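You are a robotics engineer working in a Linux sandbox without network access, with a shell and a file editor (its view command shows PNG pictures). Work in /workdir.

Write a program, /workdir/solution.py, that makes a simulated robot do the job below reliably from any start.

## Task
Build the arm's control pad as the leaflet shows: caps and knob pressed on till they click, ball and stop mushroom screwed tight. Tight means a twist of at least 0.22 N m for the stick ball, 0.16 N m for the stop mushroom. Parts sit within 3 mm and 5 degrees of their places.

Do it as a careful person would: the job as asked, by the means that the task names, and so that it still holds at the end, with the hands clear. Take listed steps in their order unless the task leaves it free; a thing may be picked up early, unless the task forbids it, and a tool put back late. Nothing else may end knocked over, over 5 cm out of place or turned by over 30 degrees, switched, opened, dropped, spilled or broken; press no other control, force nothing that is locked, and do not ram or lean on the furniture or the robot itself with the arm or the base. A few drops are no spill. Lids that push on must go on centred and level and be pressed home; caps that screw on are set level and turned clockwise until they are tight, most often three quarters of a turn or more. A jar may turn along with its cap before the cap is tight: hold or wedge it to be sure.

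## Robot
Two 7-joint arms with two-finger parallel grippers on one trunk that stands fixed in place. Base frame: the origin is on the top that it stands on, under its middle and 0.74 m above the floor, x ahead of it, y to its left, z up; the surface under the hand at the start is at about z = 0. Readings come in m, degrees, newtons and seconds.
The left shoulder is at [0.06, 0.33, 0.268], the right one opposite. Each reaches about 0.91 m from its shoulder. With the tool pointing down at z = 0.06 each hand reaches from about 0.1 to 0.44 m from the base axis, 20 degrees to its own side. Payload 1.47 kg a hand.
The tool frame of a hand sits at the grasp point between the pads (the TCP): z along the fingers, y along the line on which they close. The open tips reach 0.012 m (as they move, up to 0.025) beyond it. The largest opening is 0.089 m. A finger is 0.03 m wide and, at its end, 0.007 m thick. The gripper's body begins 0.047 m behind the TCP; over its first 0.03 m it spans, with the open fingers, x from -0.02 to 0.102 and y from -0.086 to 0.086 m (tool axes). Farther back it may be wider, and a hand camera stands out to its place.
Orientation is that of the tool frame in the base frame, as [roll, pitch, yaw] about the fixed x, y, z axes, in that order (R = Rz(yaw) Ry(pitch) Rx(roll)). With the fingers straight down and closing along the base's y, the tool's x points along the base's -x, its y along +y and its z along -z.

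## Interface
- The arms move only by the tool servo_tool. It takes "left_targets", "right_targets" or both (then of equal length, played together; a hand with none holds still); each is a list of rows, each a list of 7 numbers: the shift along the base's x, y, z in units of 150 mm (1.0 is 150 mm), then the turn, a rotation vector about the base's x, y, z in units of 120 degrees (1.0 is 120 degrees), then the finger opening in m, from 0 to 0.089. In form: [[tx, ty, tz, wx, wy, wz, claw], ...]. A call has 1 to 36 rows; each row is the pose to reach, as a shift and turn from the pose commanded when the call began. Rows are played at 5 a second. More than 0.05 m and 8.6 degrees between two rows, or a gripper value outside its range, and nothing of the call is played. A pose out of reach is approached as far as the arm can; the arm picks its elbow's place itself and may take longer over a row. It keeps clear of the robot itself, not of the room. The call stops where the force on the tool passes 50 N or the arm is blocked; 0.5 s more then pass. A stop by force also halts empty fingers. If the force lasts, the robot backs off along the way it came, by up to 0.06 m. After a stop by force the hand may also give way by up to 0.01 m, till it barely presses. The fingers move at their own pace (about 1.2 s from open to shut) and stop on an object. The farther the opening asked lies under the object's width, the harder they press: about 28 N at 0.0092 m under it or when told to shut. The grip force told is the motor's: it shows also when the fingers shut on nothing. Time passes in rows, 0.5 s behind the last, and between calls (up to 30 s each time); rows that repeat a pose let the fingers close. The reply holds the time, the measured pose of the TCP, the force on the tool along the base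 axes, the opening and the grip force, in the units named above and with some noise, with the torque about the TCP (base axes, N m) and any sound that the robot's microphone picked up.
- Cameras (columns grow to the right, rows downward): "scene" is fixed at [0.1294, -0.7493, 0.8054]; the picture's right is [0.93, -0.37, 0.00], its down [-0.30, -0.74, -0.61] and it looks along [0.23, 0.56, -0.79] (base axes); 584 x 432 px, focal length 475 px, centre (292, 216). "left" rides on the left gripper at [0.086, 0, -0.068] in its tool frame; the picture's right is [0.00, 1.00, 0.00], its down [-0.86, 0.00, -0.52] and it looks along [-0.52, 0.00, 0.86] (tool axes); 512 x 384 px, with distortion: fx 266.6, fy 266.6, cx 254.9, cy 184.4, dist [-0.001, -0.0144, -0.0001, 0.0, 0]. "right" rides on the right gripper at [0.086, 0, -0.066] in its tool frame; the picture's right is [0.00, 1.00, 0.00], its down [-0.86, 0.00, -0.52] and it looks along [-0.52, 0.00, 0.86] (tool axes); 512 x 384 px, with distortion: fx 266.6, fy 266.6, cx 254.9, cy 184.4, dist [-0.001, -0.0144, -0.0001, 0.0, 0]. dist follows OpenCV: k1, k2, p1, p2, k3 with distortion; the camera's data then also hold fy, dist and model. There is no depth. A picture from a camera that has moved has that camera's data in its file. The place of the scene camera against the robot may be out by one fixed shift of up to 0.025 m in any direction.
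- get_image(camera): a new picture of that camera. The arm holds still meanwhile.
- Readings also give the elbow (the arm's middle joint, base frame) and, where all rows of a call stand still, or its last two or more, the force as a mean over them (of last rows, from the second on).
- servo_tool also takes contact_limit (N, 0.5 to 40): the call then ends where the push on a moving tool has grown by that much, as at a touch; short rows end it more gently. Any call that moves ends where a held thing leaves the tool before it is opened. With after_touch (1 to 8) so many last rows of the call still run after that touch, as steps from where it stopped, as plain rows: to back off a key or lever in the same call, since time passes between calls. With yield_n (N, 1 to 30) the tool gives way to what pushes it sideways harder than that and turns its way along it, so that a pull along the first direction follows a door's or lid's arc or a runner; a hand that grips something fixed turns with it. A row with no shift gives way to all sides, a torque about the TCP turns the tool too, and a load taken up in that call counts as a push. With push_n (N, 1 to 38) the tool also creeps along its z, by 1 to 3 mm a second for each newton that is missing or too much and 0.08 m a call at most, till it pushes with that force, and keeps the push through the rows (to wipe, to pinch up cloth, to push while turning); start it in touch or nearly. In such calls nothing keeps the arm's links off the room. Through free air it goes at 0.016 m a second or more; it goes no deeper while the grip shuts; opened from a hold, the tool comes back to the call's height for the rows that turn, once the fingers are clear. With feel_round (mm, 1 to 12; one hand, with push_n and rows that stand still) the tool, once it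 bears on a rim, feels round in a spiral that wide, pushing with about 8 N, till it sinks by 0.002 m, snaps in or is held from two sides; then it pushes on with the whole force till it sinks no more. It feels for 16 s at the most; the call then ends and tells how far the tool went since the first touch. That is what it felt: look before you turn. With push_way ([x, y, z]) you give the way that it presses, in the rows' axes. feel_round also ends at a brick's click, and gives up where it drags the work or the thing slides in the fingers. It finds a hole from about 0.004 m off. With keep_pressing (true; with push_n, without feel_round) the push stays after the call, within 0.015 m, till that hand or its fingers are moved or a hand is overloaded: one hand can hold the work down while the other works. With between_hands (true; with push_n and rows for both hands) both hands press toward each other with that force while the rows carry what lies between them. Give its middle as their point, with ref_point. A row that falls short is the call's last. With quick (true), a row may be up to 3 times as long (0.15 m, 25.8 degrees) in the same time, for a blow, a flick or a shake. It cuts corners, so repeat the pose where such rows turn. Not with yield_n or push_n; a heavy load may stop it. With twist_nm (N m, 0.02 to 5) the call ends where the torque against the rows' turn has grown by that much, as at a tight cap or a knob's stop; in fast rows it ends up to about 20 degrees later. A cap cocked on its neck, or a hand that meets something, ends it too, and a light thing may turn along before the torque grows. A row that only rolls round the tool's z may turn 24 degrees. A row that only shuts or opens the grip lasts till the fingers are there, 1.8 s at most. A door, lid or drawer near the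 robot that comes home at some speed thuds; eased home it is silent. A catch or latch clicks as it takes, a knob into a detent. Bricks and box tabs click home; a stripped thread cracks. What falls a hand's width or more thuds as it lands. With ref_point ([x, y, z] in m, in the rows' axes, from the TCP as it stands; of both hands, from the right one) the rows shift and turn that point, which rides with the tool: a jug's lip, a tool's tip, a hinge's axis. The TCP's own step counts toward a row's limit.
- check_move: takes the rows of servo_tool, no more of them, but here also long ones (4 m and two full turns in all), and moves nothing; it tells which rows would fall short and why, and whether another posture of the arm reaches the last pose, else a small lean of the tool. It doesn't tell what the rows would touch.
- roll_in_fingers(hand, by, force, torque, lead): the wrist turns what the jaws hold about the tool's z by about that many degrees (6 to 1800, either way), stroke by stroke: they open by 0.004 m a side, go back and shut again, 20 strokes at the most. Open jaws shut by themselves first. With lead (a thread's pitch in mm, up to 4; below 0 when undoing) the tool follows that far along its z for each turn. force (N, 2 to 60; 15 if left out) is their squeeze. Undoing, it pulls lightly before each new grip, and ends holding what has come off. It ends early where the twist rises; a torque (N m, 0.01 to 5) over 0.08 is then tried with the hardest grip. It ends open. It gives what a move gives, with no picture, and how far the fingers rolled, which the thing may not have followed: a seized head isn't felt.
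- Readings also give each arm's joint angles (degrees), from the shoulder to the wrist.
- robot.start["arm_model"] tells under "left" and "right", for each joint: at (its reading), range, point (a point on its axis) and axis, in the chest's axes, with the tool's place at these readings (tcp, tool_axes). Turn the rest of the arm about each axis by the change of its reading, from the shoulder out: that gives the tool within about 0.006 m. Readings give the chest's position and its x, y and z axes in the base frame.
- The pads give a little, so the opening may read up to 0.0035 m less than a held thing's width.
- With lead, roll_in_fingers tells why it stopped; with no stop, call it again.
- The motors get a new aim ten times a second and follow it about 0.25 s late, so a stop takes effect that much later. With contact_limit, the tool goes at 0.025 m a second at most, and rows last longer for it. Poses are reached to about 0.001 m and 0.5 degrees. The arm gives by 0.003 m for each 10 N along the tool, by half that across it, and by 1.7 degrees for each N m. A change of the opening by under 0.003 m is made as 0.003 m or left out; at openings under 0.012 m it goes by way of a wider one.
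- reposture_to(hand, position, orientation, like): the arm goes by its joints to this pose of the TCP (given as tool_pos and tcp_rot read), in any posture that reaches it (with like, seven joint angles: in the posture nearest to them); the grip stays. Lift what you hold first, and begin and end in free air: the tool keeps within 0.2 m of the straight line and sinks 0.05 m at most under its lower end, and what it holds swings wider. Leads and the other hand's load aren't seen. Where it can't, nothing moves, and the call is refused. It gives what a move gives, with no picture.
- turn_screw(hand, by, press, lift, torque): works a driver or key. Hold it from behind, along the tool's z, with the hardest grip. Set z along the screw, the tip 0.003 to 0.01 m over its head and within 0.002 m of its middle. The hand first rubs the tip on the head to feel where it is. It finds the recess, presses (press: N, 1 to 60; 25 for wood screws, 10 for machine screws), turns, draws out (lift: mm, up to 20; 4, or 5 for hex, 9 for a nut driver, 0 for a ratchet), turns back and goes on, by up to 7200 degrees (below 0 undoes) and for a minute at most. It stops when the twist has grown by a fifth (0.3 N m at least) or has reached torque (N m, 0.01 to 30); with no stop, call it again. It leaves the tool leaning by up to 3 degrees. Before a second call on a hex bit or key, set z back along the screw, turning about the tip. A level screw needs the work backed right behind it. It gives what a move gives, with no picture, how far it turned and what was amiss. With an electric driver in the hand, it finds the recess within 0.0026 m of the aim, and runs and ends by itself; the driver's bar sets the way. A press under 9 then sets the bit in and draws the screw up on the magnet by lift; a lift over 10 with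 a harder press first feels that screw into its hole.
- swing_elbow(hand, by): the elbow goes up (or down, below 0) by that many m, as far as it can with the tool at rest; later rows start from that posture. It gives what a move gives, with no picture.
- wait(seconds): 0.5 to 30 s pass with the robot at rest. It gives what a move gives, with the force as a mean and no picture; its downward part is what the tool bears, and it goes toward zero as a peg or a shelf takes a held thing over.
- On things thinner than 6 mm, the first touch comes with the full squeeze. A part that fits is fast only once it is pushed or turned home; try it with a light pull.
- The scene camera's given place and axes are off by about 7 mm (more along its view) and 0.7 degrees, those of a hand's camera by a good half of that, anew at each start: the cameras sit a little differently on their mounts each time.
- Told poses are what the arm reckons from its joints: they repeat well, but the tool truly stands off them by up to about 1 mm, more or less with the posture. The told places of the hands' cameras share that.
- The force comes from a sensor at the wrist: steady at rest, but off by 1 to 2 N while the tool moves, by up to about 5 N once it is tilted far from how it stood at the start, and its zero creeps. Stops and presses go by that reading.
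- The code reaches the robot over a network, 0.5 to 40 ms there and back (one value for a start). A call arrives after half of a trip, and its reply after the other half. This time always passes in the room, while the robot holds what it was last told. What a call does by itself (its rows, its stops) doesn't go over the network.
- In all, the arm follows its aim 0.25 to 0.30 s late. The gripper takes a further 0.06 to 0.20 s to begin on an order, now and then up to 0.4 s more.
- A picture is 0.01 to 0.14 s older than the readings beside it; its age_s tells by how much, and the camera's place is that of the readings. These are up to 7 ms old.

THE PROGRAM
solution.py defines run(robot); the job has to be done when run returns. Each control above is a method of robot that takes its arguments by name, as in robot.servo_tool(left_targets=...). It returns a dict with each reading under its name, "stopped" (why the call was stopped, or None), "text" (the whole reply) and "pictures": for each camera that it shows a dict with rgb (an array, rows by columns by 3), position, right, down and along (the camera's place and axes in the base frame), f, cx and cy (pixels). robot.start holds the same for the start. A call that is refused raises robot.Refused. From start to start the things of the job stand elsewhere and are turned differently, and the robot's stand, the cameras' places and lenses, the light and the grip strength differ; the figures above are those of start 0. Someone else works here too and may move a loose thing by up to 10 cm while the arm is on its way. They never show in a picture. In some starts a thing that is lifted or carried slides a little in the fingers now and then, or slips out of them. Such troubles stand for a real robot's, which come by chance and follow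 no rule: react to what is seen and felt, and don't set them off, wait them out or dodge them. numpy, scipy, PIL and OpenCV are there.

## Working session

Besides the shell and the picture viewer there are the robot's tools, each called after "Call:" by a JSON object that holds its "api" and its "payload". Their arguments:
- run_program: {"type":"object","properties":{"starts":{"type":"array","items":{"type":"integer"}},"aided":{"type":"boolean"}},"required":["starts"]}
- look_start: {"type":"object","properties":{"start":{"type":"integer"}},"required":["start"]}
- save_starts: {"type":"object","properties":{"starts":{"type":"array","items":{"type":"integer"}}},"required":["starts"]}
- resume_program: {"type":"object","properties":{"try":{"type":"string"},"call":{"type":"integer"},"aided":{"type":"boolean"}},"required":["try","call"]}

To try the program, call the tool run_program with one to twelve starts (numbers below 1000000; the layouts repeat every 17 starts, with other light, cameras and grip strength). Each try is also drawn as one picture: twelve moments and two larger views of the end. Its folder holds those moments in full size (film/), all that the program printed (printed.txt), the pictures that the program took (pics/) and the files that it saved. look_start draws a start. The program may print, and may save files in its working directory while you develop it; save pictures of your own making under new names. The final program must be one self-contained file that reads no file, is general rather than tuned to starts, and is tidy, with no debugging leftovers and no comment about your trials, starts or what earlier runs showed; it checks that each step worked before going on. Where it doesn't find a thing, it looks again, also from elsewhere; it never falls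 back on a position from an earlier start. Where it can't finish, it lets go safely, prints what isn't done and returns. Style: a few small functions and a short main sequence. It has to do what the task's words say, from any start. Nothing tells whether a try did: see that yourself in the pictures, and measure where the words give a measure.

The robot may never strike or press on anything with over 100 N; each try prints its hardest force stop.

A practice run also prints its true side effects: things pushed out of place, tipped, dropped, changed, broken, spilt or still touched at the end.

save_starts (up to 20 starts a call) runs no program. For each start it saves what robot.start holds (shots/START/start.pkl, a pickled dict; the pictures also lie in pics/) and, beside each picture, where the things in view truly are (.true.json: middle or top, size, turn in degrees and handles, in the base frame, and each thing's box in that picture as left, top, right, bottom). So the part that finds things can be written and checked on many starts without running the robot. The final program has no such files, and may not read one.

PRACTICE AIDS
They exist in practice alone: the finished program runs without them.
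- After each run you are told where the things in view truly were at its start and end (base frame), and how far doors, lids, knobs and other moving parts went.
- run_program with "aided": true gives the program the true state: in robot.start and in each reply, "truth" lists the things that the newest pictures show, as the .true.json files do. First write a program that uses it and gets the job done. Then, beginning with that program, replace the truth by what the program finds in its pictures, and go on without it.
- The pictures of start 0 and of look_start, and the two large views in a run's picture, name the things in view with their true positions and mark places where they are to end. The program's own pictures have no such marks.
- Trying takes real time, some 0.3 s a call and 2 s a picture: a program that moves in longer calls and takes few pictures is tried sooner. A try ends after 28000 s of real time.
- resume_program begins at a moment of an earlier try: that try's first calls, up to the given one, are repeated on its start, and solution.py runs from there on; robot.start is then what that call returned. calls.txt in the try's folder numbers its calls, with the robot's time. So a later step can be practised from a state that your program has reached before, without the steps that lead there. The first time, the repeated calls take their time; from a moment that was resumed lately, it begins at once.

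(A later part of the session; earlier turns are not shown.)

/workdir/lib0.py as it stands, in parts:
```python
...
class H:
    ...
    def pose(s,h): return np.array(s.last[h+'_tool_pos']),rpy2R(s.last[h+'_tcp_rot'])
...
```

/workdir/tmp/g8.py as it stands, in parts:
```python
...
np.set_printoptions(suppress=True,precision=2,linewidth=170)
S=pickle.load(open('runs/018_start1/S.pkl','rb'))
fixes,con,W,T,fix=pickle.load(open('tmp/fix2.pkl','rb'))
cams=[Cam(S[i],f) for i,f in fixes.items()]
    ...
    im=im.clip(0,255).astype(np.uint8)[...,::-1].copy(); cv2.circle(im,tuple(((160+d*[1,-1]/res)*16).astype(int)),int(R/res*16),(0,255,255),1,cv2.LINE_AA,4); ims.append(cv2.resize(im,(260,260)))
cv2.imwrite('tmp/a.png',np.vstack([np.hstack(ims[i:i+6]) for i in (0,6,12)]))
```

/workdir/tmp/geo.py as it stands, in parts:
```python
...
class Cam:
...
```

Call:
{"api": "resume_program", "payload": {"try": "runs/023_start1", "call": 299, "aided": true}}

```text
start 1: the program ran to its end; ended at 540 s after 70 calls; force stops 0; side effects: pad ball is still touched; picture: runs/024_start1/film.png
truly, at the start (base frame, m): pad console middle [0.354, 0.194, 0.04], turned -134.0 degrees; button ring middle [0.065, 0.078, 0.006], turned -56.0 degrees; button ring middle [0.226, 0.271, 0.006], turned 91.0 degrees; button ring middle [0.452, 0.372, 0.006], turned -90.0 degrees; button ring middle [0.328, -0.042, 0.006], turned -128.0 degrees; button ring middle [0.302, 0.469, 0.006], turned 120.0 degrees; dust disc middle [0.613, 0.378, 0.006], turned 26.0 degrees; stick sleeve middle [0.21, 0.063, 0.011], turned -121.0 degrees; stop collar middle [0.093, -0.087, 0.006], turned -41.0 degrees; button cap middle [0.553, 0.289, 0.01], turned -25.0 degrees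; button cap middle [0.17, -0.165, 0.01], turned -75.0 degrees; button cap middle [0.466, 0.112, 0.01], turned -177.0 degrees; button cap middle [0.084, 0.162, 0.01], turned -148.0 degrees; button cap middle [0.176, 0.362, 0.01], turned -98.0 degrees; stop mushroom middle [0.11, 0.01, 0.014], turned -62.0 degrees; speed knob middle [0.524, 0.354, 0.01], turned -45.0 degrees
truly, at the end (base frame, m): pad console middle [0.353, 0.194, 0.04], turned -134.0 degrees; button ring middle [0.065, 0.078, 0.006], turned -56.0 degrees; button ring middle [0.226, 0.271, 0.006], turned 91.0 degrees; button ring middle [0.452, 0.372, 0.006], turned -90.0 degrees; button ring middle [0.328, -0.042, 0.006], turned -128.0 degrees; button ring middle [0.328, 0.219, 0.042], turned 119.0 degrees; dust disc middle [0.397, 0.271, 0.042], turned 23.0 degrees; stick sleeve middle [0.397, 0.271, 0.059], turned -136.0 degrees; stop collar middle [0.301, 0.089, 0.042], turned 30.0 degrees; button cap middle [0.327, 0.22, 0.055], turned -27.0 degrees; button cap middle [0.17, -0.165, 0.01], turned -75.0 degrees; button cap middle [0.466, 0.112, 0.01], turned -177.0 degrees; button cap middle [0.084, 0.162, 0.01], turned -148.0 degrees; button cap middle [0.176, 0.362, 0.01], turned -98.0 degrees; stick ball middle [0.397, 0.271, 0.085], turned 103.0 degrees; stop mushroom middle [0.301, 0.089, 0.063], turned -22.0 degrees
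grip cmd [-85.9 -23.7 104.8] at [-85.5 -23.4 104.9] F [1.6 1.5 1. ] T [-0.01  0.    0.03] 0.0341  []
3 -16.7 0.22 0.0341 []; 3 -19.7 0.24 0.0341 []; 3 -22.7 0.42 0.0341 []; 3 -25.5 0.36 0.0343 []; 3 -28.6 0.35 0.0343 []; 3 -31.5 0.32 0.0343 []; 3 -34.8 0.27 0.0343 []; 3 -38.0 0.18 0.0343 []; 3 -40.8 0.23 0.0343 []; 3 -44.1 0.22 0.0341 []; 3 -47.2 0.13 0.0336 []; 3 -49.7 0.16 0.0336 []; 3 -52.5 0.35 0.0336 []; 3 -55.6 0.23 0.0341 []; 3 -58.5 0.32 0.0341 []; 3 -61.6 0.36 0.0343 []; [('stick ball', [0.397, 0.271, 0.085], 0, 81.0)]
[('pad console', [0.353, 0.194, 0.04], 0, -134.0)]
-3 -59.6 -0.13 0.0341 []; -3 -56.3 -0.13 0.0336 []; -3 -53.7 -0.23 0.0336 []; -3 -50.6 -0.3 0.0336 []; -3 -47.9 -0.31 0.0336 []; -3 -44.7 -0.03 0.0336 []; -3 -41.6 -0.08 0.0336 []; -3 -38.6 -0.26 0.0336 []; -3 -35.6 -0.13 0.0336 []; -3 -32.6 -0.16 0.0336 []; -3 -29.5 -0.09 0.0336 []; -3 -26.4 -0.08 0.0336 []; -3 -23.3 -0.07 0.0336 []; -3 -20.5 -0.06 0.0336 []; -3 -17.2 -0.04 0.0336 []; -3 -14.4 -0.01 0.0336 []; [('stick ball', [0.397, 0.271, 0.085], 0, 118.0)]
[('pad console', [0.353, 0.194, 0.04], 0, -134.0)]
twist 540.3 p [0.3967, 0.2709, 0.1045] [179.9, 0.0, -31.1] F [-1.1, 1.0, 0.4] T [0.03, -0.01, -0.28] gap 0.0336 27.5 | stopped in row 5 (left hand): the torque grew by the amount asked; the commanded pose is n
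[('stick ball', [0.397, 0.271, 0.085], 0, 103.0)]
[('pad console', [0.353, 0.194, 0.04], 0, -134.0)]
```

```bash
cd /workdir && cat > tmp/g9.py <<'EOF'
import sys; sys.path.insert(0,'tmp')
from geo import *
np.set_printoptions(suppress=True,precision=2,linewidth=170)
fixes,con,W,T,fix=pickle.load(open('tmp/fix2.pkl','rb'))
meas=np.array([(-0.12,20.91),(49.89,20.96),(0.01,-37.07),(50,-36.96),(99.95,-36.84),(111.89,35.09),(-62.19,50.96),(-85.06,-23.33)])
nom=np.array([(0,21),(50,21),(0,-37),(50,-37),(100,-37),(112,35),(-62,51),(-85,-23.)])
A,_=cv2.estimateAffinePartial2D(meas,nom,method=cv2.LMEDS); 
z=lambda a:a[:,0]+1j*a[:,1]; c=np.linalg.lstsq(np.c_[z(meas),np.ones(8)],z(nom),rcond=None)[0]; print(abs(c[0]),np.degrees(np.angle(c[0])),c[1],(z(meas)*c[0]+c[1]-z(nom)).round(2))
Wn=z(W*1000)*c[0]+c[1]; print(Wn.round(2))
ADV=dict(zip('MOVESPDHLWGRITUN',(833,778,667,667,667,667,722,722,611,944,778,722,278,611,722,722)))
def draw(word,em=11.0,res=0.25,th=13,inset=0.55,hh=7.7):
    im=np.zeros((440,1610),np.float32); s=10/res; x=805-sum(ADV[c] for c in word)*em/2000*s
    for ch in word:
        g=np.zeros((200,200),np.uint8); cv2.putText(g,ch,(40,150),0,4,255,th*2 if 0 else th)
        bx,by,bw,bh=cv2.boundingRect(g); w=ADV[ch]*em/1000*s; i=(0 if ch in 'VWT' else inset)*s
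        w2=int(round(w-2*i)); h=int(hh*s); x0=int(round(x+i))
        im[220-h//2:220-h//2+h,x0:x0+w2]=cv2.resize(g[by:by+bh,bx:bx+bw],(w2,h))/255; x+=w
    return cv2.resize(im,(161,44),interpolation=cv2.INTER_AREA)[::-1]
words='MOVE SPEED HOME SLOW GRIP DROP TURN'.split()
for th in (13,16,19):
  for em in (10.8,11,11.2):
   for inset in (.4,.6):
    q=[cv2.matchTemplate(np.pad(t,8),cv2.GaussianBlur(draw(w,em,th=th,inset=inset),(0,0),1.5),cv2.TM_CCOEFF_NORMED).max() for t,w in zip(T,words)]
    print(th,em,inset,np.array(q),np.mean(q).round(3))
cv2.imwrite('tmp/a.png',cv2.resize(np.vstack([np.hstack([t[:44],draw(w,th=16)])[::-1] for t,w in zip(T,words)])*255,None,fx=2,fy=2).clip(0,255).astype(np.uint8))
S=pickle.load(open('runs/018_start1/S.pkl','rb'))
# pose noise of the two sources against the refined cameras
E=[];E2=[];Rr=[];Rc=[]
for i,f in fixes.items():
    c=Cam(S[i],f); p,R=S[i]['tcp']; c0=Cam(S[i]); E.append((c.t,c.R,p,R,c0.t,c0.R))
M=np.array([e[3].T@e[5] for e in E]); rv=Rot.from_matrix(M); print('rot reading vs cam std',(rv*rv.mean().inv()).as_rotvec(degrees=True).std(0).round(3),rv.mean().as_matrix().round(4))
A=np.vstack([np.c_[e[5],np.eye(3)[:,:2]] for e in E]); 
for nm,y in (('reading',np.concatenate([e[0]-e[2] for e in E])),('toldcam',np.concatenate([e[0]-e[4] for e in E])),('cam-reading',np.concatenate([e[4]-e[2] for e in E]))):
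    x=np.linalg.lstsq(A,y,rcond=None)[0]; print(nm,x*1000,(A@x-y).reshape(-1,3).std(0)*1000)
EOF
python3 tmp/g9.py
```

```text
0.9998178701133724 -0.10077169028073164 (0.0839042630535768+0.07098591296842952j) [ 0.  -0.02j  0.  -0.06j  0.03+0.01j  0.01+0.03j -0.05+0.06j  0.02-0.04j -0.01+0.13j -0.  -0.11j]
[-85.85-54.61j -61.95+32.17j  -0.46 -2.76j  50.64 -2.82j  -0.25-60.39j  48.96-60.28j 100.64-60.22j]
13 10.8 0.4 [0.87 0.84 0.85 0.93 0.89 0.94 0.92] 0.891
13 10.8 0.6 [0.88 0.86 0.89 0.93 0.91 0.95 0.95] 0.909
13 11 0.4 [0.89 0.77 0.87 0.93 0.9  0.94 0.92] 0.889
13 11 0.6 [0.91 0.78 0.91 0.94 0.93 0.96 0.96] 0.914
13 11.2 0.4 [0.88 0.69 0.86 0.91 0.9  0.92 0.9 ] 0.866
13 11.2 0.6 [0.9  0.69 0.91 0.92 0.94 0.94 0.94] 0.893
16 10.8 0.4 [0.88 0.87 0.87 0.92 0.89 0.94 0.93] 0.9
16 10.8 0.6 [0.88 0.88 0.89 0.92 0.9  0.95 0.95] 0.91
16 11 0.4 [0.9  0.79 0.89 0.93 0.91 0.95 0.94] 0.901
16 11 0.6 [0.91 0.8  0.92 0.94 0.93 0.96 0.97] 0.916
16 11.2 0.4 [0.89 0.71 0.88 0.91 0.91 0.93 0.92] 0.879
16 11.2 0.6 [0.91 0.71 0.92 0.92 0.94 0.94 0.95] 0.898
19 10.8 0.4 [0.87 0.88 0.86 0.89 0.88 0.93 0.93] 0.892
19 10.8 0.6 [0.86 0.88 0.87 0.88 0.88 0.91 0.94] 0.888
19 11 0.4 [0.89 0.81 0.89 0.91 0.9  0.93 0.94] 0.895
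19 11 0.6 [0.89 0.81 0.89 0.9  0.91 0.93 0.95] 0.897
19 11.2 0.4 [0.88 0.73 0.88 0.89 0.91 0.92 0.92] 0.877
19 11.2 0.6 [0.89 0.72 0.9  0.89 0.92 0.92 0.94] 0.883
rot reading vs cam std [0.06 0.06 0.03] [[-0.   -0.86 -0.52]
 [ 1.   -0.   -0.  ]
 [-0.   -0.52  0.86]]
reading [   0.44  -37.05 -100.79   -0.43   -0.67] [0.17 0.12 0.12]
toldcam [ 0.49  1.92  2.09 -0.02 -0.06] [0.12 0.11 0.14]
cam-reading [  -0.05  -38.97 -102.88   -0.41   -0.61] [0.17 0.16 0.15]
```

View /workdir/tmp/a.png

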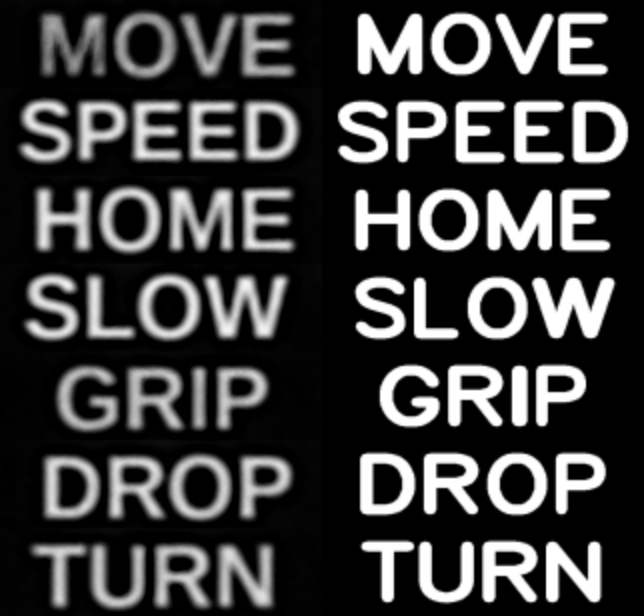

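```bash
mkdir -p /workdir/src && cd /workdir && cat > src/a_head.py <<'EOF'
"""Builds the arm's control pad: rings, caps, knob, collar, mushroom, disc, sleeve and ball.

Lengths are in millimetres and angles in degrees. Places on the console are given as (u, v):
u to the right and v away from a reader of its labels, from the middle of its top.
"""
from collections import namedtuple

import cv2
import numpy as np
from scipy.ndimage import gaussian_filter1d
from scipy.optimize import least_squares
from scipy.spatial.transform import Rotation

UP = np.array([0.0, 0.0, 1.0])
BASES = {"left": np.array([60.0, 330.0]), "right": np.array([60.0, -330.0])}

# The console: half its length and width, the height of its top, its posts and printed labels.
HALF, TOP = np.array([145.0, 80.0]), 36.0
POSTS = {"HOME": (0, 21), "SLOW": (50, 21), "GRIP": (0, -37), "DROP": (50, -37), "TURN": (100, -37),
         "SPEED": (-62, 51), "STOP": (112, 35), "MOVE": (-85, -23)}
LABELS = {"HOME": (0, -3), "SLOW": (50, -3), "GRIP": (0, -61), "DROP": (50, -61), "TURN": (100, -61),
          "SPEED": (-62, 32), "MOVE": (-85, -55)}
LETTER_WIDTHS = {"I": 3.06, "LT": 6.72, "EPSV": 7.34, "DHNRU": 7.94, "GO": 8.56, "M": 9.16, "W": 10.38}


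class Trouble(Exception):
    """A step did not work."""


def unit(angle):
    return np.array([np.cos(np.radians(angle)), np.sin(np.radians(angle))])


def bearing(vector):
    return np.degrees(np.arctan2(vector[1], vector[0]))


def turn_z(angle):
    return Rotation.from_euler("z", angle, degrees=True).as_matrix()


def pointing(heading, lean=0.0):
    """Tool axes with the camera looking along heading and the fingers leaning that way."""
    return turn_z(heading) @ Rotation.from_euler("y", -lean, degrees=True).as_matrix() @ np.diag([-1.0, 1, -1])


def grid(half, step):
    """Points (u, v, 0) of a rectangle round the origin, as rows by columns by 3."""
    u, v = np.meshgrid(*(np.arange(-round(h / step), round(h / step) + 1) * step for h in half))
    return np.dstack([u, v, 0 * u])


class Frame(namedtuple("Frame", "x y yaw")):
    """Where the console stands."""

    def to_base(self, points):
        return np.asarray(points) @ turn_z(self.yaw).T + [self.x, self.y, 0]

    def from_base(self, points):
        return (np.asarray(points) - [self.x, self.y, 0]) @ turn_z(self.yaw)
EOF
cat > src/b_view.py <<'EOF'


# ---------------------------------------------------------------- pictures

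class View:
    """A picture and the place of its camera. A hand's view also knows the tool's pose."""

    def __init__(self, picture, tool=None, tool_axes=None):
        self.rgb = picture["rgb"].astype(np.float32)
        self.focal = np.array([picture["f"], picture.get("fy", picture["f"])])
        self.centre = np.array([picture["cx"], picture["cy"]])
        self.dist = picture.get("dist", np.zeros(5))
        self.told_axes = Rotation.from_matrix(np.array([picture[k] for k in ("right", "down", "along")]).T).as_matrix()
        self.origin, self.axes = np.array(picture["position"]) * 1000, self.told_axes
        self.tool, self.tool_axes = tool, tool_axes

    def mounted(self, mount):
        """Places the camera by its mount: a shift from the tool and a small turn, in its own axes."""
        self.origin = self.tool + self.told_axes @ mount[:3]
        self.axes = self.told_axes @ Rotation.from_rotvec(mount[3:], degrees=True).as_matrix()
        return self

    def project(self, points):
        local = (np.asarray(points) - self.origin) @ self.axes
        depth = np.maximum(local[..., 2], 1e-3)
        x, y = local[..., 0] / depth, local[..., 1] / depth
        r2 = np.minimum(x * x + y * y, 2.5)
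        k1, k2, p1, p2, k3 = self.dist
        gain = 1 + r2 * (k1 + r2 * (k2 + r2 * k3))
        bent = np.stack([x * gain + p2 * r2 + 2 * x * (p1 * y + p2 * x), y * gain + p1 * r2 + 2 * y * (p1 * y + p2 * x)], -1)
        return bent * self.focal + self.centre

    def inside(self, pixels, margin=1):
        return ((pixels >= margin) & (pixels <= np.array(self.rgb.shape[1::-1]) - 1 - margin)).all(-1)

    def sample(self, pixels, image=None):
        pixels = np.clip(pixels, -1e4, 1e4).astype(np.float32)
        return cv2.remap(self.rgb if image is None else image, pixels[..., 0], pixels[..., 1], cv2.INTER_LINEAR)


def warmth(rgb):
    """High on the wooden table, near zero on grey things."""
    return (rgb[..., 0] - rgb[..., 2]) / (rgb.sum(-1) + 20)


def guess_consoles(view, step=5.0, count=4):
    """Likely places of the console in a wide view: a grey rectangle with table all round it."""
    middle = np.array([350.0, 0.0, TOP - 10])
    box = (np.abs(grid(HALF + 30, step)[..., :2]) <= HALF).all(-1)
    kernel = np.where(box, 1 / box.sum(), -1 / (~box).sum())
    found = []
    for yaw in range(-180, 1, 4):
        points = grid((520, 520), step) @ turn_z(yaw).T + middle
        pixels = view.project(points)
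        seen, rgb = view.inside(pixels), view.sample(pixels)
        warm = warmth(rgb)
        grey = np.clip(2 - 3 * warm / np.percentile(warm[seen], 70), 0, 1)
        score = cv2.filter2D(np.where(seen, grey, 0.5), -1, kernel) * (np.linalg.norm(points - middle, axis=-1) < 380)
        best = np.unravel_index(score.argmax(), score.shape)
        found.append((score[best], Frame(*points[best][:2], yaw)))
    frames = []
    for _, frame in sorted(found, reverse=True):
        if all(np.hypot(frame.x - f.x, frame.y - f.y) > 50 or abs(frame.yaw - f.yaw) > 15 for f in frames):
            frames.append(frame)
    return frames[:count]
EOF
cat > tmp/t1.py <<'EOF'
import pickle,json,time
exec(open('src/a_head.py').read()+open('src/b_view.py').read())
for s in range(37):
    d=pickle.load(open(f'shots/{s}/start.pkl','rb'))
    c=[t for t in json.load(open(f'shots/{s}/pics/000_scene.true.json'))['things'] if 'console' in t['name']][0]
    t0=time.time(); fr=guess_consoles(View(d['pictures']['scene']))
    print(s,c['centre'][:2],c['yaw'],[(round(f.x-c['centre'][0]*1000),round(f.y-c['centre'][1]*1000),round(f.yaw-c['yaw'])) for f in fr[:3]],round(time.time()-t0,1))
EOF
python3 tmp/t1.py
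```

```text
0 [0.352, -0.195] -87.0 [(14, 15, -1), (14, 16, 15), (25, 13, -17)] 1.1
1 [0.354, 0.194] -134.0 [(18, 2, 2), (11, -2, -14), (-8, -20, 18)] 1.1
2 [0.36, -0.25] -90.0 [(9, -9, 2), (8, -7, -14), (15, -5, 18)] 1.1
3 [0.356, -0.3] -90.0 [(13, -16, -2), (14, -9, 14), (14, -11, -18)] 1.2
4 [0.352, -0.212] -97.0 [(16, -1, 1), (16, -3, 17), (6, 4, -15)] 1.0
5 [0.316, 0.163] -134.0 [(-49, -55, -2), (263, -143, -14), (-11, -21, 14)] 1.0
6 [0.348, 0.111] -135.0 [(32, -20, -1), (30, -23, 15), (36, -25, -17)] 1.0
7 [0.34, -0.221] -88.0 [(13, -9, 0), (10, -6, -16), (19, -2, 16)] 1.0
8 [0.354, -0.201] -91.0 [(24, -5, -1), (26, -3, 15), (24, -3, -17)] 1.0
9 [0.36, -0.2] -90.0 [(12, -9, 2), (6, -5, -14), (-1, -7, 18)] 1.1
10 [0.354, -0.229] -93.0 [(8, -7, 1), (4, -5, -15), (8, -5, 17)] 1.1
11 [0.346, -0.211] -92.0 [(-13, 21, 0), (-15, 23, -16), (-11, 22, 16)] 1.2
12 [0.325, 0.17] -135.0 [(6, -19, 3), (-187, -252, 75), (12, -14, 19)] 1.0
13 [0.309, 0.176] -136.0 [(12, -2, 0), (24, -16, 16), (10, 0, -16)] 1.0
14 [0.336, 0.094] -135.0 [(-5, 5, -1), (1, -6, 15), (-6, 8, -17)] 1.2
15 [0.36, -0.2] -90.0 [(22, -9, 2), (11, -9, 18), (31, -6, -14)] 1.1
16 [0.292, -0.063] -46.0 [(-16, -4, -2), (-30, -12, 14), (-12, 1, -18)] 1.0
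17 [0.352, -0.195] -87.0 [(-5, 5, -1), (12, -11, 15), (8, -14, -17)] 1.0
18 [0.354, 0.194] -134.0 [(10, 7, -2), (68, 39, 86), (28, 1, 14)] 1.0
19 [0.36, -0.25] -90.0 [(24, 1, 2), (20, 0, -14), (23, 3, 18)] 1.0
20 [0.356, -0.3] -90.0 [(24, -1, -2), (28, -1, 14), (28, 0, -18)] 1.0
21 [0.352, -0.212] -97.0 [(5, -5, 1), (20, -13, -15), (6, -5, 17)] 1.0
22 [0.316, 0.163] -134.0 [(11, -1, 2), (3, 0, -14), (21, -7, 18)] 1.0
23 [0.348, 0.111] -135.0 [(4, -12, 3), (15, -9, -13), (23, -10, 19)] 1.0
24 [0.34, -0.221] -88.0 [(23, 1, 0), (17, 3, -16), (23, 4, 16)] 1.0
25 [0.354, -0.201] -91.0 [(9, 5, -1), (19, 6, 15), (12, 7, -17)] 1.1
26 [0.36, -0.2] -90.0 [(12, -4, 2), (16, -7, -14), (7, -15, 18)] 1.0
27 [0.354, -0.229] -93.0 [(-7, -11, 1), (-8, -11, -15), (-7, -9, 17)] 1.0
28 [0.346, -0.211] -92.0 [(1, -9, 0), (1, -9, -16), (3, -11, 16)] 1.0
29 [0.325, 0.17] -135.0 [(18, -29, 3), (10, -14, -13), (-213, -338, 19)] 1.0
30 [0.309, 0.176] -136.0 [(-9, -23, 0), (-177, -347, 28), (-12, -23, -16)] 0.9
31 [0.336, 0.094] -135.0 [(30, 12, -1), (29, 16, -17), (38, 8, 15)] 1.0
32 [0.36, -0.2] -90.0 [(1, 15, 2), (1, 17, -14), (-7, 12, 18)] 1.0
33 [0.292, -0.063] -46.0 [(-15, 17, -2), (-21, 12, 14), (-25, 17, -18)] 1.0
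34 [0.352, -0.195] -87.0 [(10, -5, -1), (15, -4, 15), (15, -5, -17)] 1.0
35 [0.354, 0.194] -134.0 [(9, -30, 2), (-146, -349, 30), (8, -15, -14)] 1.0
36 [0.36, -0.25] -90.0 [(19, -19, 2), (22, -16, -14), (24, -17, 18)] 1.0
```

```bash
cd /workdir; ls; ls src tmp runs; cat src/a_head.py src/b_view.py; cat tmp/t1.py
```

```text
e.py
lib0.py
lib1.py
pics
runs
shots
solution.py
src
start0
tmp
runs:
002_start1
003_start0
004_start1
005_start3
006_start3
008_start1
009_start0
009_start1
010_start1
011_start1
012_start1
013_start1
014_start1
015_start1
016_start1
017_start1
018_start1
019_start1
020_start1
021_start1
022_start1
023_start1
024_start1

src:
a_head.py
b_view.py

tmp:
a.png
b.png
c1.py
col.py
fix1.pkl
fix2.pkl
g1.py
g2.py
g3.py
g4.py
g5.py
g6.py
g7.py
g8.py
g9.py
geo.py
hard.py
ik.py
lay.png
mont.py
plot.py
r1.py
sA.png
sB.png
sheet.py
sheet0.png
sheet12.png
sheet15.png
sheet2.py
sheet3.png
sheet6.png
sheet9.png
t1.py
"""Builds the arm's control pad: rings, caps, knob, collar, mushroom, disc, sleeve and ball.

Lengths are in millimetres and angles in degrees. Places on the console are given as (u, v):
u to the right and v away from a reader of its labels, from the middle of its top.
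"""
from collections import namedtuple

import cv2
import numpy as np
from scipy.ndimage import gaussian_filter1d
from scipy.optimize import least_squares
from scipy.spatial.transform import Rotation

UP = np.array([0.0, 0.0, 1.0])
BASES = {"left": np.array([60.0, 330.0]), "right": np.array([60.0, -330.0])}

# The console: half its length and width, the height of its top, its posts and printed labels.
HALF, TOP = np.array([145.0, 80.0]), 36.0
POSTS = {"HOME": (0, 21), "SLOW": (50, 21), "GRIP": (0, -37), "DROP": (50, -37), "TURN": (100, -37),
         "SPEED": (-62, 51), "STOP": (112, 35), "MOVE": (-85, -23)}
LABELS = {"HOME": (0, -3), "SLOW": (50, -3), "GRIP": (0, -61), "DROP": (50, -61), "TURN": (100, -61),
          "SPEED": (-62, 32), "MOVE": (-85, -55)}
LETTER_WIDTHS = {"I": 3.06, "LT": 6.72, "EPSV": 7.34, "DHNRU": 7.94, "GO": 8.56, "M": 9.16, "W": 10.38}


class Trouble(Exception):
    """A step did not work."""


def unit(angle):
    return np.array([np.cos(np.radians(angle)), np.sin(np.radians(angle))])


def bearing(vector):
    return np.degrees(np.arctan2(vector[1], vector[0]))


def turn_z(angle):
    return Rotation.from_euler("z", angle, degrees=True).as_matrix()


def pointing(heading, lean=0.0):
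    """Tool axes with the camera looking along heading and the fingers leaning that way."""
    return turn_z(heading) @ Rotation.from_euler("y", -lean, degrees=True).as_matrix() @ np.diag([-1.0, 1, -1])


def grid(half, step):
    """Points (u, v, 0) of a rectangle round the origin, as rows by columns by 3."""
    u, v = np.meshgrid(*(np.arange(-round(h / step), round(h / step) + 1) * step for h in half))
    return np.dstack([u, v, 0 * u])


class Frame(namedtuple("Frame", "x y yaw")):
    """Where the console stands."""

    def to_base(self, points):
        return np.asarray(points) @ turn_z(self.yaw).T + [self.x, self.y, 0]

    def from_base(self, points):
        return (np.asarray(points) - [self.x, self.y, 0]) @ turn_z(self.yaw)


# ---------------------------------------------------------------- pictures

class View:
    """A picture and the place of its camera. A hand's view also knows the tool's pose."""

    def __init__(self, picture, tool=None, tool_axes=None):
        self.rgb = picture["rgb"].astype(np.float32)
        self.focal = np.array([picture["f"], picture.get("fy", picture["f"])])
        self.centre = np.array([picture["cx"], picture["cy"]])
        self.dist = picture.get("dist", np.zeros(5))
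        self.told_axes = Rotation.from_matrix(np.array([picture[k] for k in ("right", "down", "along")]).T).as_matrix()
        self.origin, self.axes = np.array(picture["position"]) * 1000, self.told_axes
        self.tool, self.tool_axes = tool, tool_axes

    def mounted(self, mount):
        """Places the camera by its mount: a shift from the tool and a small turn, in its own axes."""
        self.origin = self.tool + self.told_axes @ mount[:3]
        self.axes = self.told_axes @ Rotation.from_rotvec(mount[3:], degrees=True).as_matrix()
        return self

    def project(self, points):
        local = (np.asarray(points) - self.origin) @ self.axes
        depth = np.maximum(local[..., 2], 1e-3)
        x, y = local[..., 0] / depth, local[..., 1] / depth
        r2 = np.minimum(x * x + y * y, 2.5)
        k1, k2, p1, p2, k3 = self.dist
        gain = 1 + r2 * (k1 + r2 * (k2 + r2 * k3))
        bent = np.stack([x * gain + p2 * r2 + 2 * x * (p1 * y + p2 * x), y * gain + p1 * r2 + 2 * y * (p1 * y + p2 * x)], -1)
        return bent * self.focal + self.centre

    def inside(self, pixels, margin=1):
        return ((pixels >= margin) & (pixels <= np.array(self.rgb.shape[1::-1]) - 1 - margin)).all(-1)

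    def sample(self, pixels, image=None):
        pixels = np.clip(pixels, -1e4, 1e4).astype(np.float32)
        return cv2.remap(self.rgb if image is None else image, pixels[..., 0], pixels[..., 1], cv2.INTER_LINEAR)


def warmth(rgb):
    """High on the wooden table, near zero on grey things."""
    return (rgb[..., 0] - rgb[..., 2]) / (rgb.sum(-1) + 20)


def guess_consoles(view, step=5.0, count=4):
    """Likely places of the console in a wide view: a grey rectangle with table all round it."""
    middle = np.array([350.0, 0.0, TOP - 10])
    box = (np.abs(grid(HALF + 30, step)[..., :2]) <= HALF).all(-1)
    kernel = np.where(box, 1 / box.sum(), -1 / (~box).sum())
    found = []
    for yaw in range(-180, 1, 4):
        points = grid((520, 520), step) @ turn_z(yaw).T + middle
        pixels = view.project(points)
        seen, rgb = view.inside(pixels), view.sample(pixels)
        warm = warmth(rgb)
        grey = np.clip(2 - 3 * warm / np.percentile(warm[seen], 70), 0, 1)
        score = cv2.filter2D(np.where(seen, grey, 0.5), -1, kernel) * (np.linalg.norm(points - middle, axis=-1) < 380)
        best = np.unravel_index(score.argmax(), score.shape)
        found.append((score[best], Frame(*points[best][:2], yaw)))
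    frames = []
    for _, frame in sorted(found, reverse=True):
        if all(np.hypot(frame.x - f.x, frame.y - f.y) > 50 or abs(frame.yaw - f.yaw) > 15 for f in frames):
            frames.append(frame)
    return frames[:count]
import pickle,json,time
exec(open('src/a_head.py').read()+open('src/b_view.py').read())
for s in range(37):
    d=pickle.load(open(f'shots/{s}/start.pkl','rb'))
    c=[t for t in json.load(open(f'shots/{s}/pics/000_scene.true.json'))['things'] if 'console' in t['name']][0]
    t0=time.time(); fr=guess_consoles(View(d['pictures']['scene']))
    print(s,c['centre'][:2],c['yaw'],[(round(f.x-c['centre'][0]*1000),round(f.y-c['centre'][1]*1000),round(f.yaw-c['yaw'])) for f in fr[:3]],round(time.time()-t0,1))
```

```bash
cd /workdir; cat lib1.py; cat tmp/g9.py; cat tmp/ik.py
```

```text
import numpy as np, cv2, pickle, json
from scipy.spatial.transform import Rotation as Rot
np.set_printoptions(suppress=True,precision=4,linewidth=170)
BASE={'left':np.array([0.06,0.33]),'right':np.array([0.06,-0.33])}
def down(head=0,tilt=0):
    return Rot.from_euler('z',head,degrees=True).as_matrix()@Rot.from_euler('y',-tilt,degrees=True).as_matrix()@np.diag([-1.,1,-1])
class Arm:
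    def __init__(s,robot,h):
        s.r=robot; s.h=h; s.last=robot.start; s.gap=min(0.089,robot.start[h+'_finger_gap']); s.p,s.R=s.told()
    def told(s): return np.array(s.last[s.h+'_tool_pos']),Rot.from_euler('xyz',s.last[s.h+'_tcp_rot'],degrees=True).as_matrix()
    def row(s,p,R): return list((np.array(p)-s.p)/.15)+list(Rot.from_matrix(R@s.R.T).as_rotvec(degrees=True)/120)+[s.gap]
    def play(s,P,**kw):
        for i in range(0,len(P),18):
            Q=P[i:i+18]
            s.last=s.r.servo_tool(**{s.h+'_targets':[s.row(*q) for q in Q]},**kw)
            s.p,s.R=np.array(Q[-1][0],float),Q[-1][1]
            p,R=s.told()
            if s.last['stopped'] or 'push_n' in kw or np.linalg.norm(p-s.p)>0.003: s.p=p
            if Rot.from_matrix(R@s.R.T).magnitude()>0.03: s.R=R
            if s.last['stopped']: break
        return s.last
    def go(s,p,R=None,gap=None,step=0.045,n=1,**kw):
        if R is None: R=s.R
        if gap is not None: s.gap=gap
        rv=Rot.from_matrix(R@s.R.T).as_rotvec(); d=np.array(p)-s.p
        n=int(max(n,np.ceil(np.linalg.norm(d)/step),np.ceil(np.degrees(np.linalg.norm(rv))/8)))
        return s.play([(s.p+d*k/n,Rot.from_rotvec(rv*k/n).as_matrix()@s.R) for k in range(1,n+1)],**kw)
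    def by(s,d,**kw): return s.go(s.p+d,**kw)
    def grip(s,gap,n=2): return s.go(s.p,gap=gap,n=n)
    def polar(s,p,head):
        d=np.array(p[:2])-BASE[s.h]; az=np.degrees(np.arctan2(d[1],d[0]))
        return np.array([np.hypot(*d),az,p[2],(head-az)%360])
    def head(s): return np.degrees(np.arctan2(-s.R[1,0],-s.R[0,0]))
    def pgo(s,p,head,gap=None):
        if gap is not None: s.gap=gap
        q0=s.polar(s.p,s.head()); q=s.polar(p,head); d=q-q0
        n=int(np.ceil(max(abs(d[1]+d[3])/8,np.linalg.norm([d[0],d[2],np.radians(d[1])*max(q[0],q0[0])])/0.045,1)))
        P=[]
        for k in range(1,n+1):
            r,az,z,rel=q0+d*k/n; a=np.radians(az)
            P.append((np.r_[BASE[s.h]+r*np.array([np.cos(a),np.sin(a)]),z],down(az+rel)))
        return s.play(P)
    def show(s,tag=''):
        l=s.last;h=s.h
        print(tag,l['time_s'],'p',l[h+'_tool_pos'],l[h+'_tcp_rot'],'F',l[h+'_wrist_force'],'T',l[h+'_ft_torque'],'gap',l[h+'_finger_gap'],l[h+'_finger_force'],'|',(l['stopped'] or '')[:90])
        for x in l['text'].split('\n'):
            if not x.startswith(('left_','right_','time_s','chest','left joints','right joints','stopped in')) and x.strip(): print('    >',x[:400])
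    def snap(s,S,tag):
        r=s.r.get_image(camera=s.h); p=dict(r['pictures'][s.h]); p.update(tag=tag,hand=s.h,tcp=s.told(),truth=r.get('truth'),gap=s.last[s.h+'_finger_gap']); S.append(p)
        return p
def tip(gap): return np.interp(gap,[0,.015,.022,.03,.034,.04,.048,.056,.07,.089],[24.5,25.4,25.4,25.2,24.9,24.5,23.5,22.2,18.9,12.3])/1000
CON=np.array([0.354212,0.192889,np.radians(-134.199)])
def L(u,v,z):
    c,s=np.cos(CON[2]),np.sin(CON[2]); return np.array([CON[0]+c*u-s*v,CON[1]+s*u+c*v,z])
def tr(p,n): print([ (t['name'],t['centre'],t['tilt'],t['yaw']) for t in p['truth'] if n in t['name']])
def fetch(a,S,name,xy,H,w,ztip):
    P=np.r_[xy,0.14]
    a.pgo(P,H,w+0.022); a.grip(a.gap); p=a.snap(S,'hover '+name); tr(p,name)
    a.go([P[0],P[1],0.055]); a.go([P[0],P[1],ztip+tip(w)],step=0.01); a.snap(S,'down '+name)
    a.grip(max(0,w-0.015)); a.show('grip '+name)
    a.go(P); a.grip(a.gap); a.snap(S,'up '+name)
    return ztip+tip(w)
up=np.array([0,0,1.])
def local(p):
    c,s=np.cos(CON[2]),np.sin(CON[2]); d=p[:2]-CON[:2]; return np.array([c*d[0]+s*d[1],-s*d[0]+c*d[1],p[2]])*1000
def lv(f):
    c,s=np.cos(CON[2]),np.sin(CON[2]); return np.array([c*f[0]+s*f[1],-s*f[0]+c*f[1],f[2]])
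def loc(a,tag=''):
    l=a.last; print(tag,'cmd',local(a.p).round(1),'at',local(a.told()[0]).round(1),'F',lv(l[a.h+'_wrist_force']).round(1),'T',lv(l[a.h+'_ft_torque']).round(2),l[a.h+'_finger_gap'],(l['stopped'] or '')[:50],[x for x in l['text'].split('\n') if 'heard' in x])
import sys; sys.path.insert(0,'tmp')
from geo import *
np.set_printoptions(suppress=True,precision=2,linewidth=170)
fixes,con,W,T,fix=pickle.load(open('tmp/fix2.pkl','rb'))
meas=np.array([(-0.12,20.91),(49.89,20.96),(0.01,-37.07),(50,-36.96),(99.95,-36.84),(111.89,35.09),(-62.19,50.96),(-85.06,-23.33)])
nom=np.array([(0,21),(50,21),(0,-37),(50,-37),(100,-37),(112,35),(-62,51),(-85,-23.)])
A,_=cv2.estimateAffinePartial2D(meas,nom,method=cv2.LMEDS); 
z=lambda a:a[:,0]+1j*a[:,1]; c=np.linalg.lstsq(np.c_[z(meas),np.ones(8)],z(nom),rcond=None)[0]; print(abs(c[0]),np.degrees(np.angle(c[0])),c[1],(z(meas)*c[0]+c[1]-z(nom)).round(2))
Wn=z(W*1000)*c[0]+c[1]; print(Wn.round(2))
ADV=dict(zip('MOVESPDHLWGRITUN',(833,778,667,667,667,667,722,722,611,944,778,722,278,611,722,722)))
def draw(word,em=11.0,res=0.25,th=13,inset=0.55,hh=7.7):
    im=np.zeros((440,1610),np.float32); s=10/res; x=805-sum(ADV[c] for c in word)*em/2000*s
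    for ch in word:
        g=np.zeros((200,200),np.uint8); cv2.putText(g,ch,(40,150),0,4,255,th*2 if 0 else th)
        bx,by,bw,bh=cv2.boundingRect(g); w=ADV[ch]*em/1000*s; i=(0 if ch in 'VWT' else inset)*s
        w2=int(round(w-2*i)); h=int(hh*s); x0=int(round(x+i))
        im[220-h//2:220-h//2+h,x0:x0+w2]=cv2.resize(g[by:by+bh,bx:bx+bw],(w2,h))/255; x+=w
    return cv2.resize(im,(161,44),interpolation=cv2.INTER_AREA)[::-1]
words='MOVE SPEED HOME SLOW GRIP DROP TURN'.split()
for th in (13,16,19):
  for em in (10.8,11,11.2):
   for inset in (.4,.6):
    q=[cv2.matchTemplate(np.pad(t,8),cv2.GaussianBlur(draw(w,em,th=th,inset=inset),(0,0),1.5),cv2.TM_CCOEFF_NORMED).max() for t,w in zip(T,words)]
    print(th,em,inset,np.array(q),np.mean(q).round(3))
cv2.imwrite('tmp/a.png',cv2.resize(np.vstack([np.hstack([t[:44],draw(w,th=16)])[::-1] for t,w in zip(T,words)])*255,None,fx=2,fy=2).clip(0,255).astype(np.uint8))
S=pickle.load(open('runs/018_start1/S.pkl','rb'))
# pose noise of the two sources against the refined cameras
E=[];E2=[];Rr=[];Rc=[]
for i,f in fixes.items():
    c=Cam(S[i],f); p,R=S[i]['tcp']; c0=Cam(S[i]); E.append((c.t,c.R,p,R,c0.t,c0.R))
M=np.array([e[3].T@e[5] for e in E]); rv=Rot.from_matrix(M); print('rot reading vs cam std',(rv*rv.mean().inv()).as_rotvec(degrees=True).std(0).round(3),rv.mean().as_matrix().round(4))
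A=np.vstack([np.c_[e[5],np.eye(3)[:,:2]] for e in E]); 
for nm,y in (('reading',np.concatenate([e[0]-e[2] for e in E])),('toldcam',np.concatenate([e[0]-e[4] for e in E])),('cam-reading',np.concatenate([e[4]-e[2] for e in E]))):
    x=np.linalg.lstsq(A,y,rcond=None)[0]; print(nm,x*1000,(A@x-y).reshape(-1,3).std(0)*1000)
import pickle, numpy as np
from scipy.spatial.transform import Rotation as Rot
from scipy.optimize import least_squares
np.set_printoptions(suppress=True,precision=1,linewidth=170)
def down(head=0,tilt=0):
    return Rot.from_euler('z',head,degrees=True).as_matrix()@Rot.from_euler('y',-tilt,degrees=True).as_matrix()@np.diag([-1.,1,-1])
def fk(m,q):
    R=np.eye(3);t=np.zeros(3);pts=[]
    for a,p,ax,qi in zip(m['at'],m['point'],m['axis'],q):
        p=np.array(p); pts.append(R@p+t)
        r=Rot.from_rotvec(np.array(ax)/np.linalg.norm(ax)*np.radians(qi-a)).as_matrix()
        t=t+R@(p-r@p); R=R@r
    o=np.array([0,0,.268])
    return R@m['tcp']+t+o,R@np.array(m['tool_axes']).T,np.array(pts)+o
if __name__=='__main__':
  m=pickle.load(open('shots/1/start.pkl','rb'))['arm_model']['left']
  lo,hi=np.array(m['range']).T; rng=np.random.default_rng(0)
  for r,lean,z in [(0.10,0,0.03),(0.10,0,0.15),(0.2,0,0.15),(0.3,0,0.15),(0.3,0,0.03),(0.085,10,0.03)]:
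    P=np.array([0.06+r,0.33,z]); T=down(180,lean); out=[]
    for k in range(25):
        def f(q):
            p,R,_=fk(m,q); return np.r_[(p-P)*1000,Rot.from_matrix(R@T.T).as_rotvec(degrees=True)*5,q[2]*0.002]
        s=least_squares(f,rng.uniform(lo,hi)*.9,bounds=(lo,hi),max_nfev=60)
        if np.abs(s.fun[:6]).max()<0.5 and not any(abs(s.x-o).max()<25 for o in out):
            out.append(s.x); p,R,pts=fk(m,s.x); print(r,lean,z,s.x,'elbow',(pts[3]-[.06,.33,0])*1000,'wrist',(pts[4]-[.06,.33,0])*1000)
```

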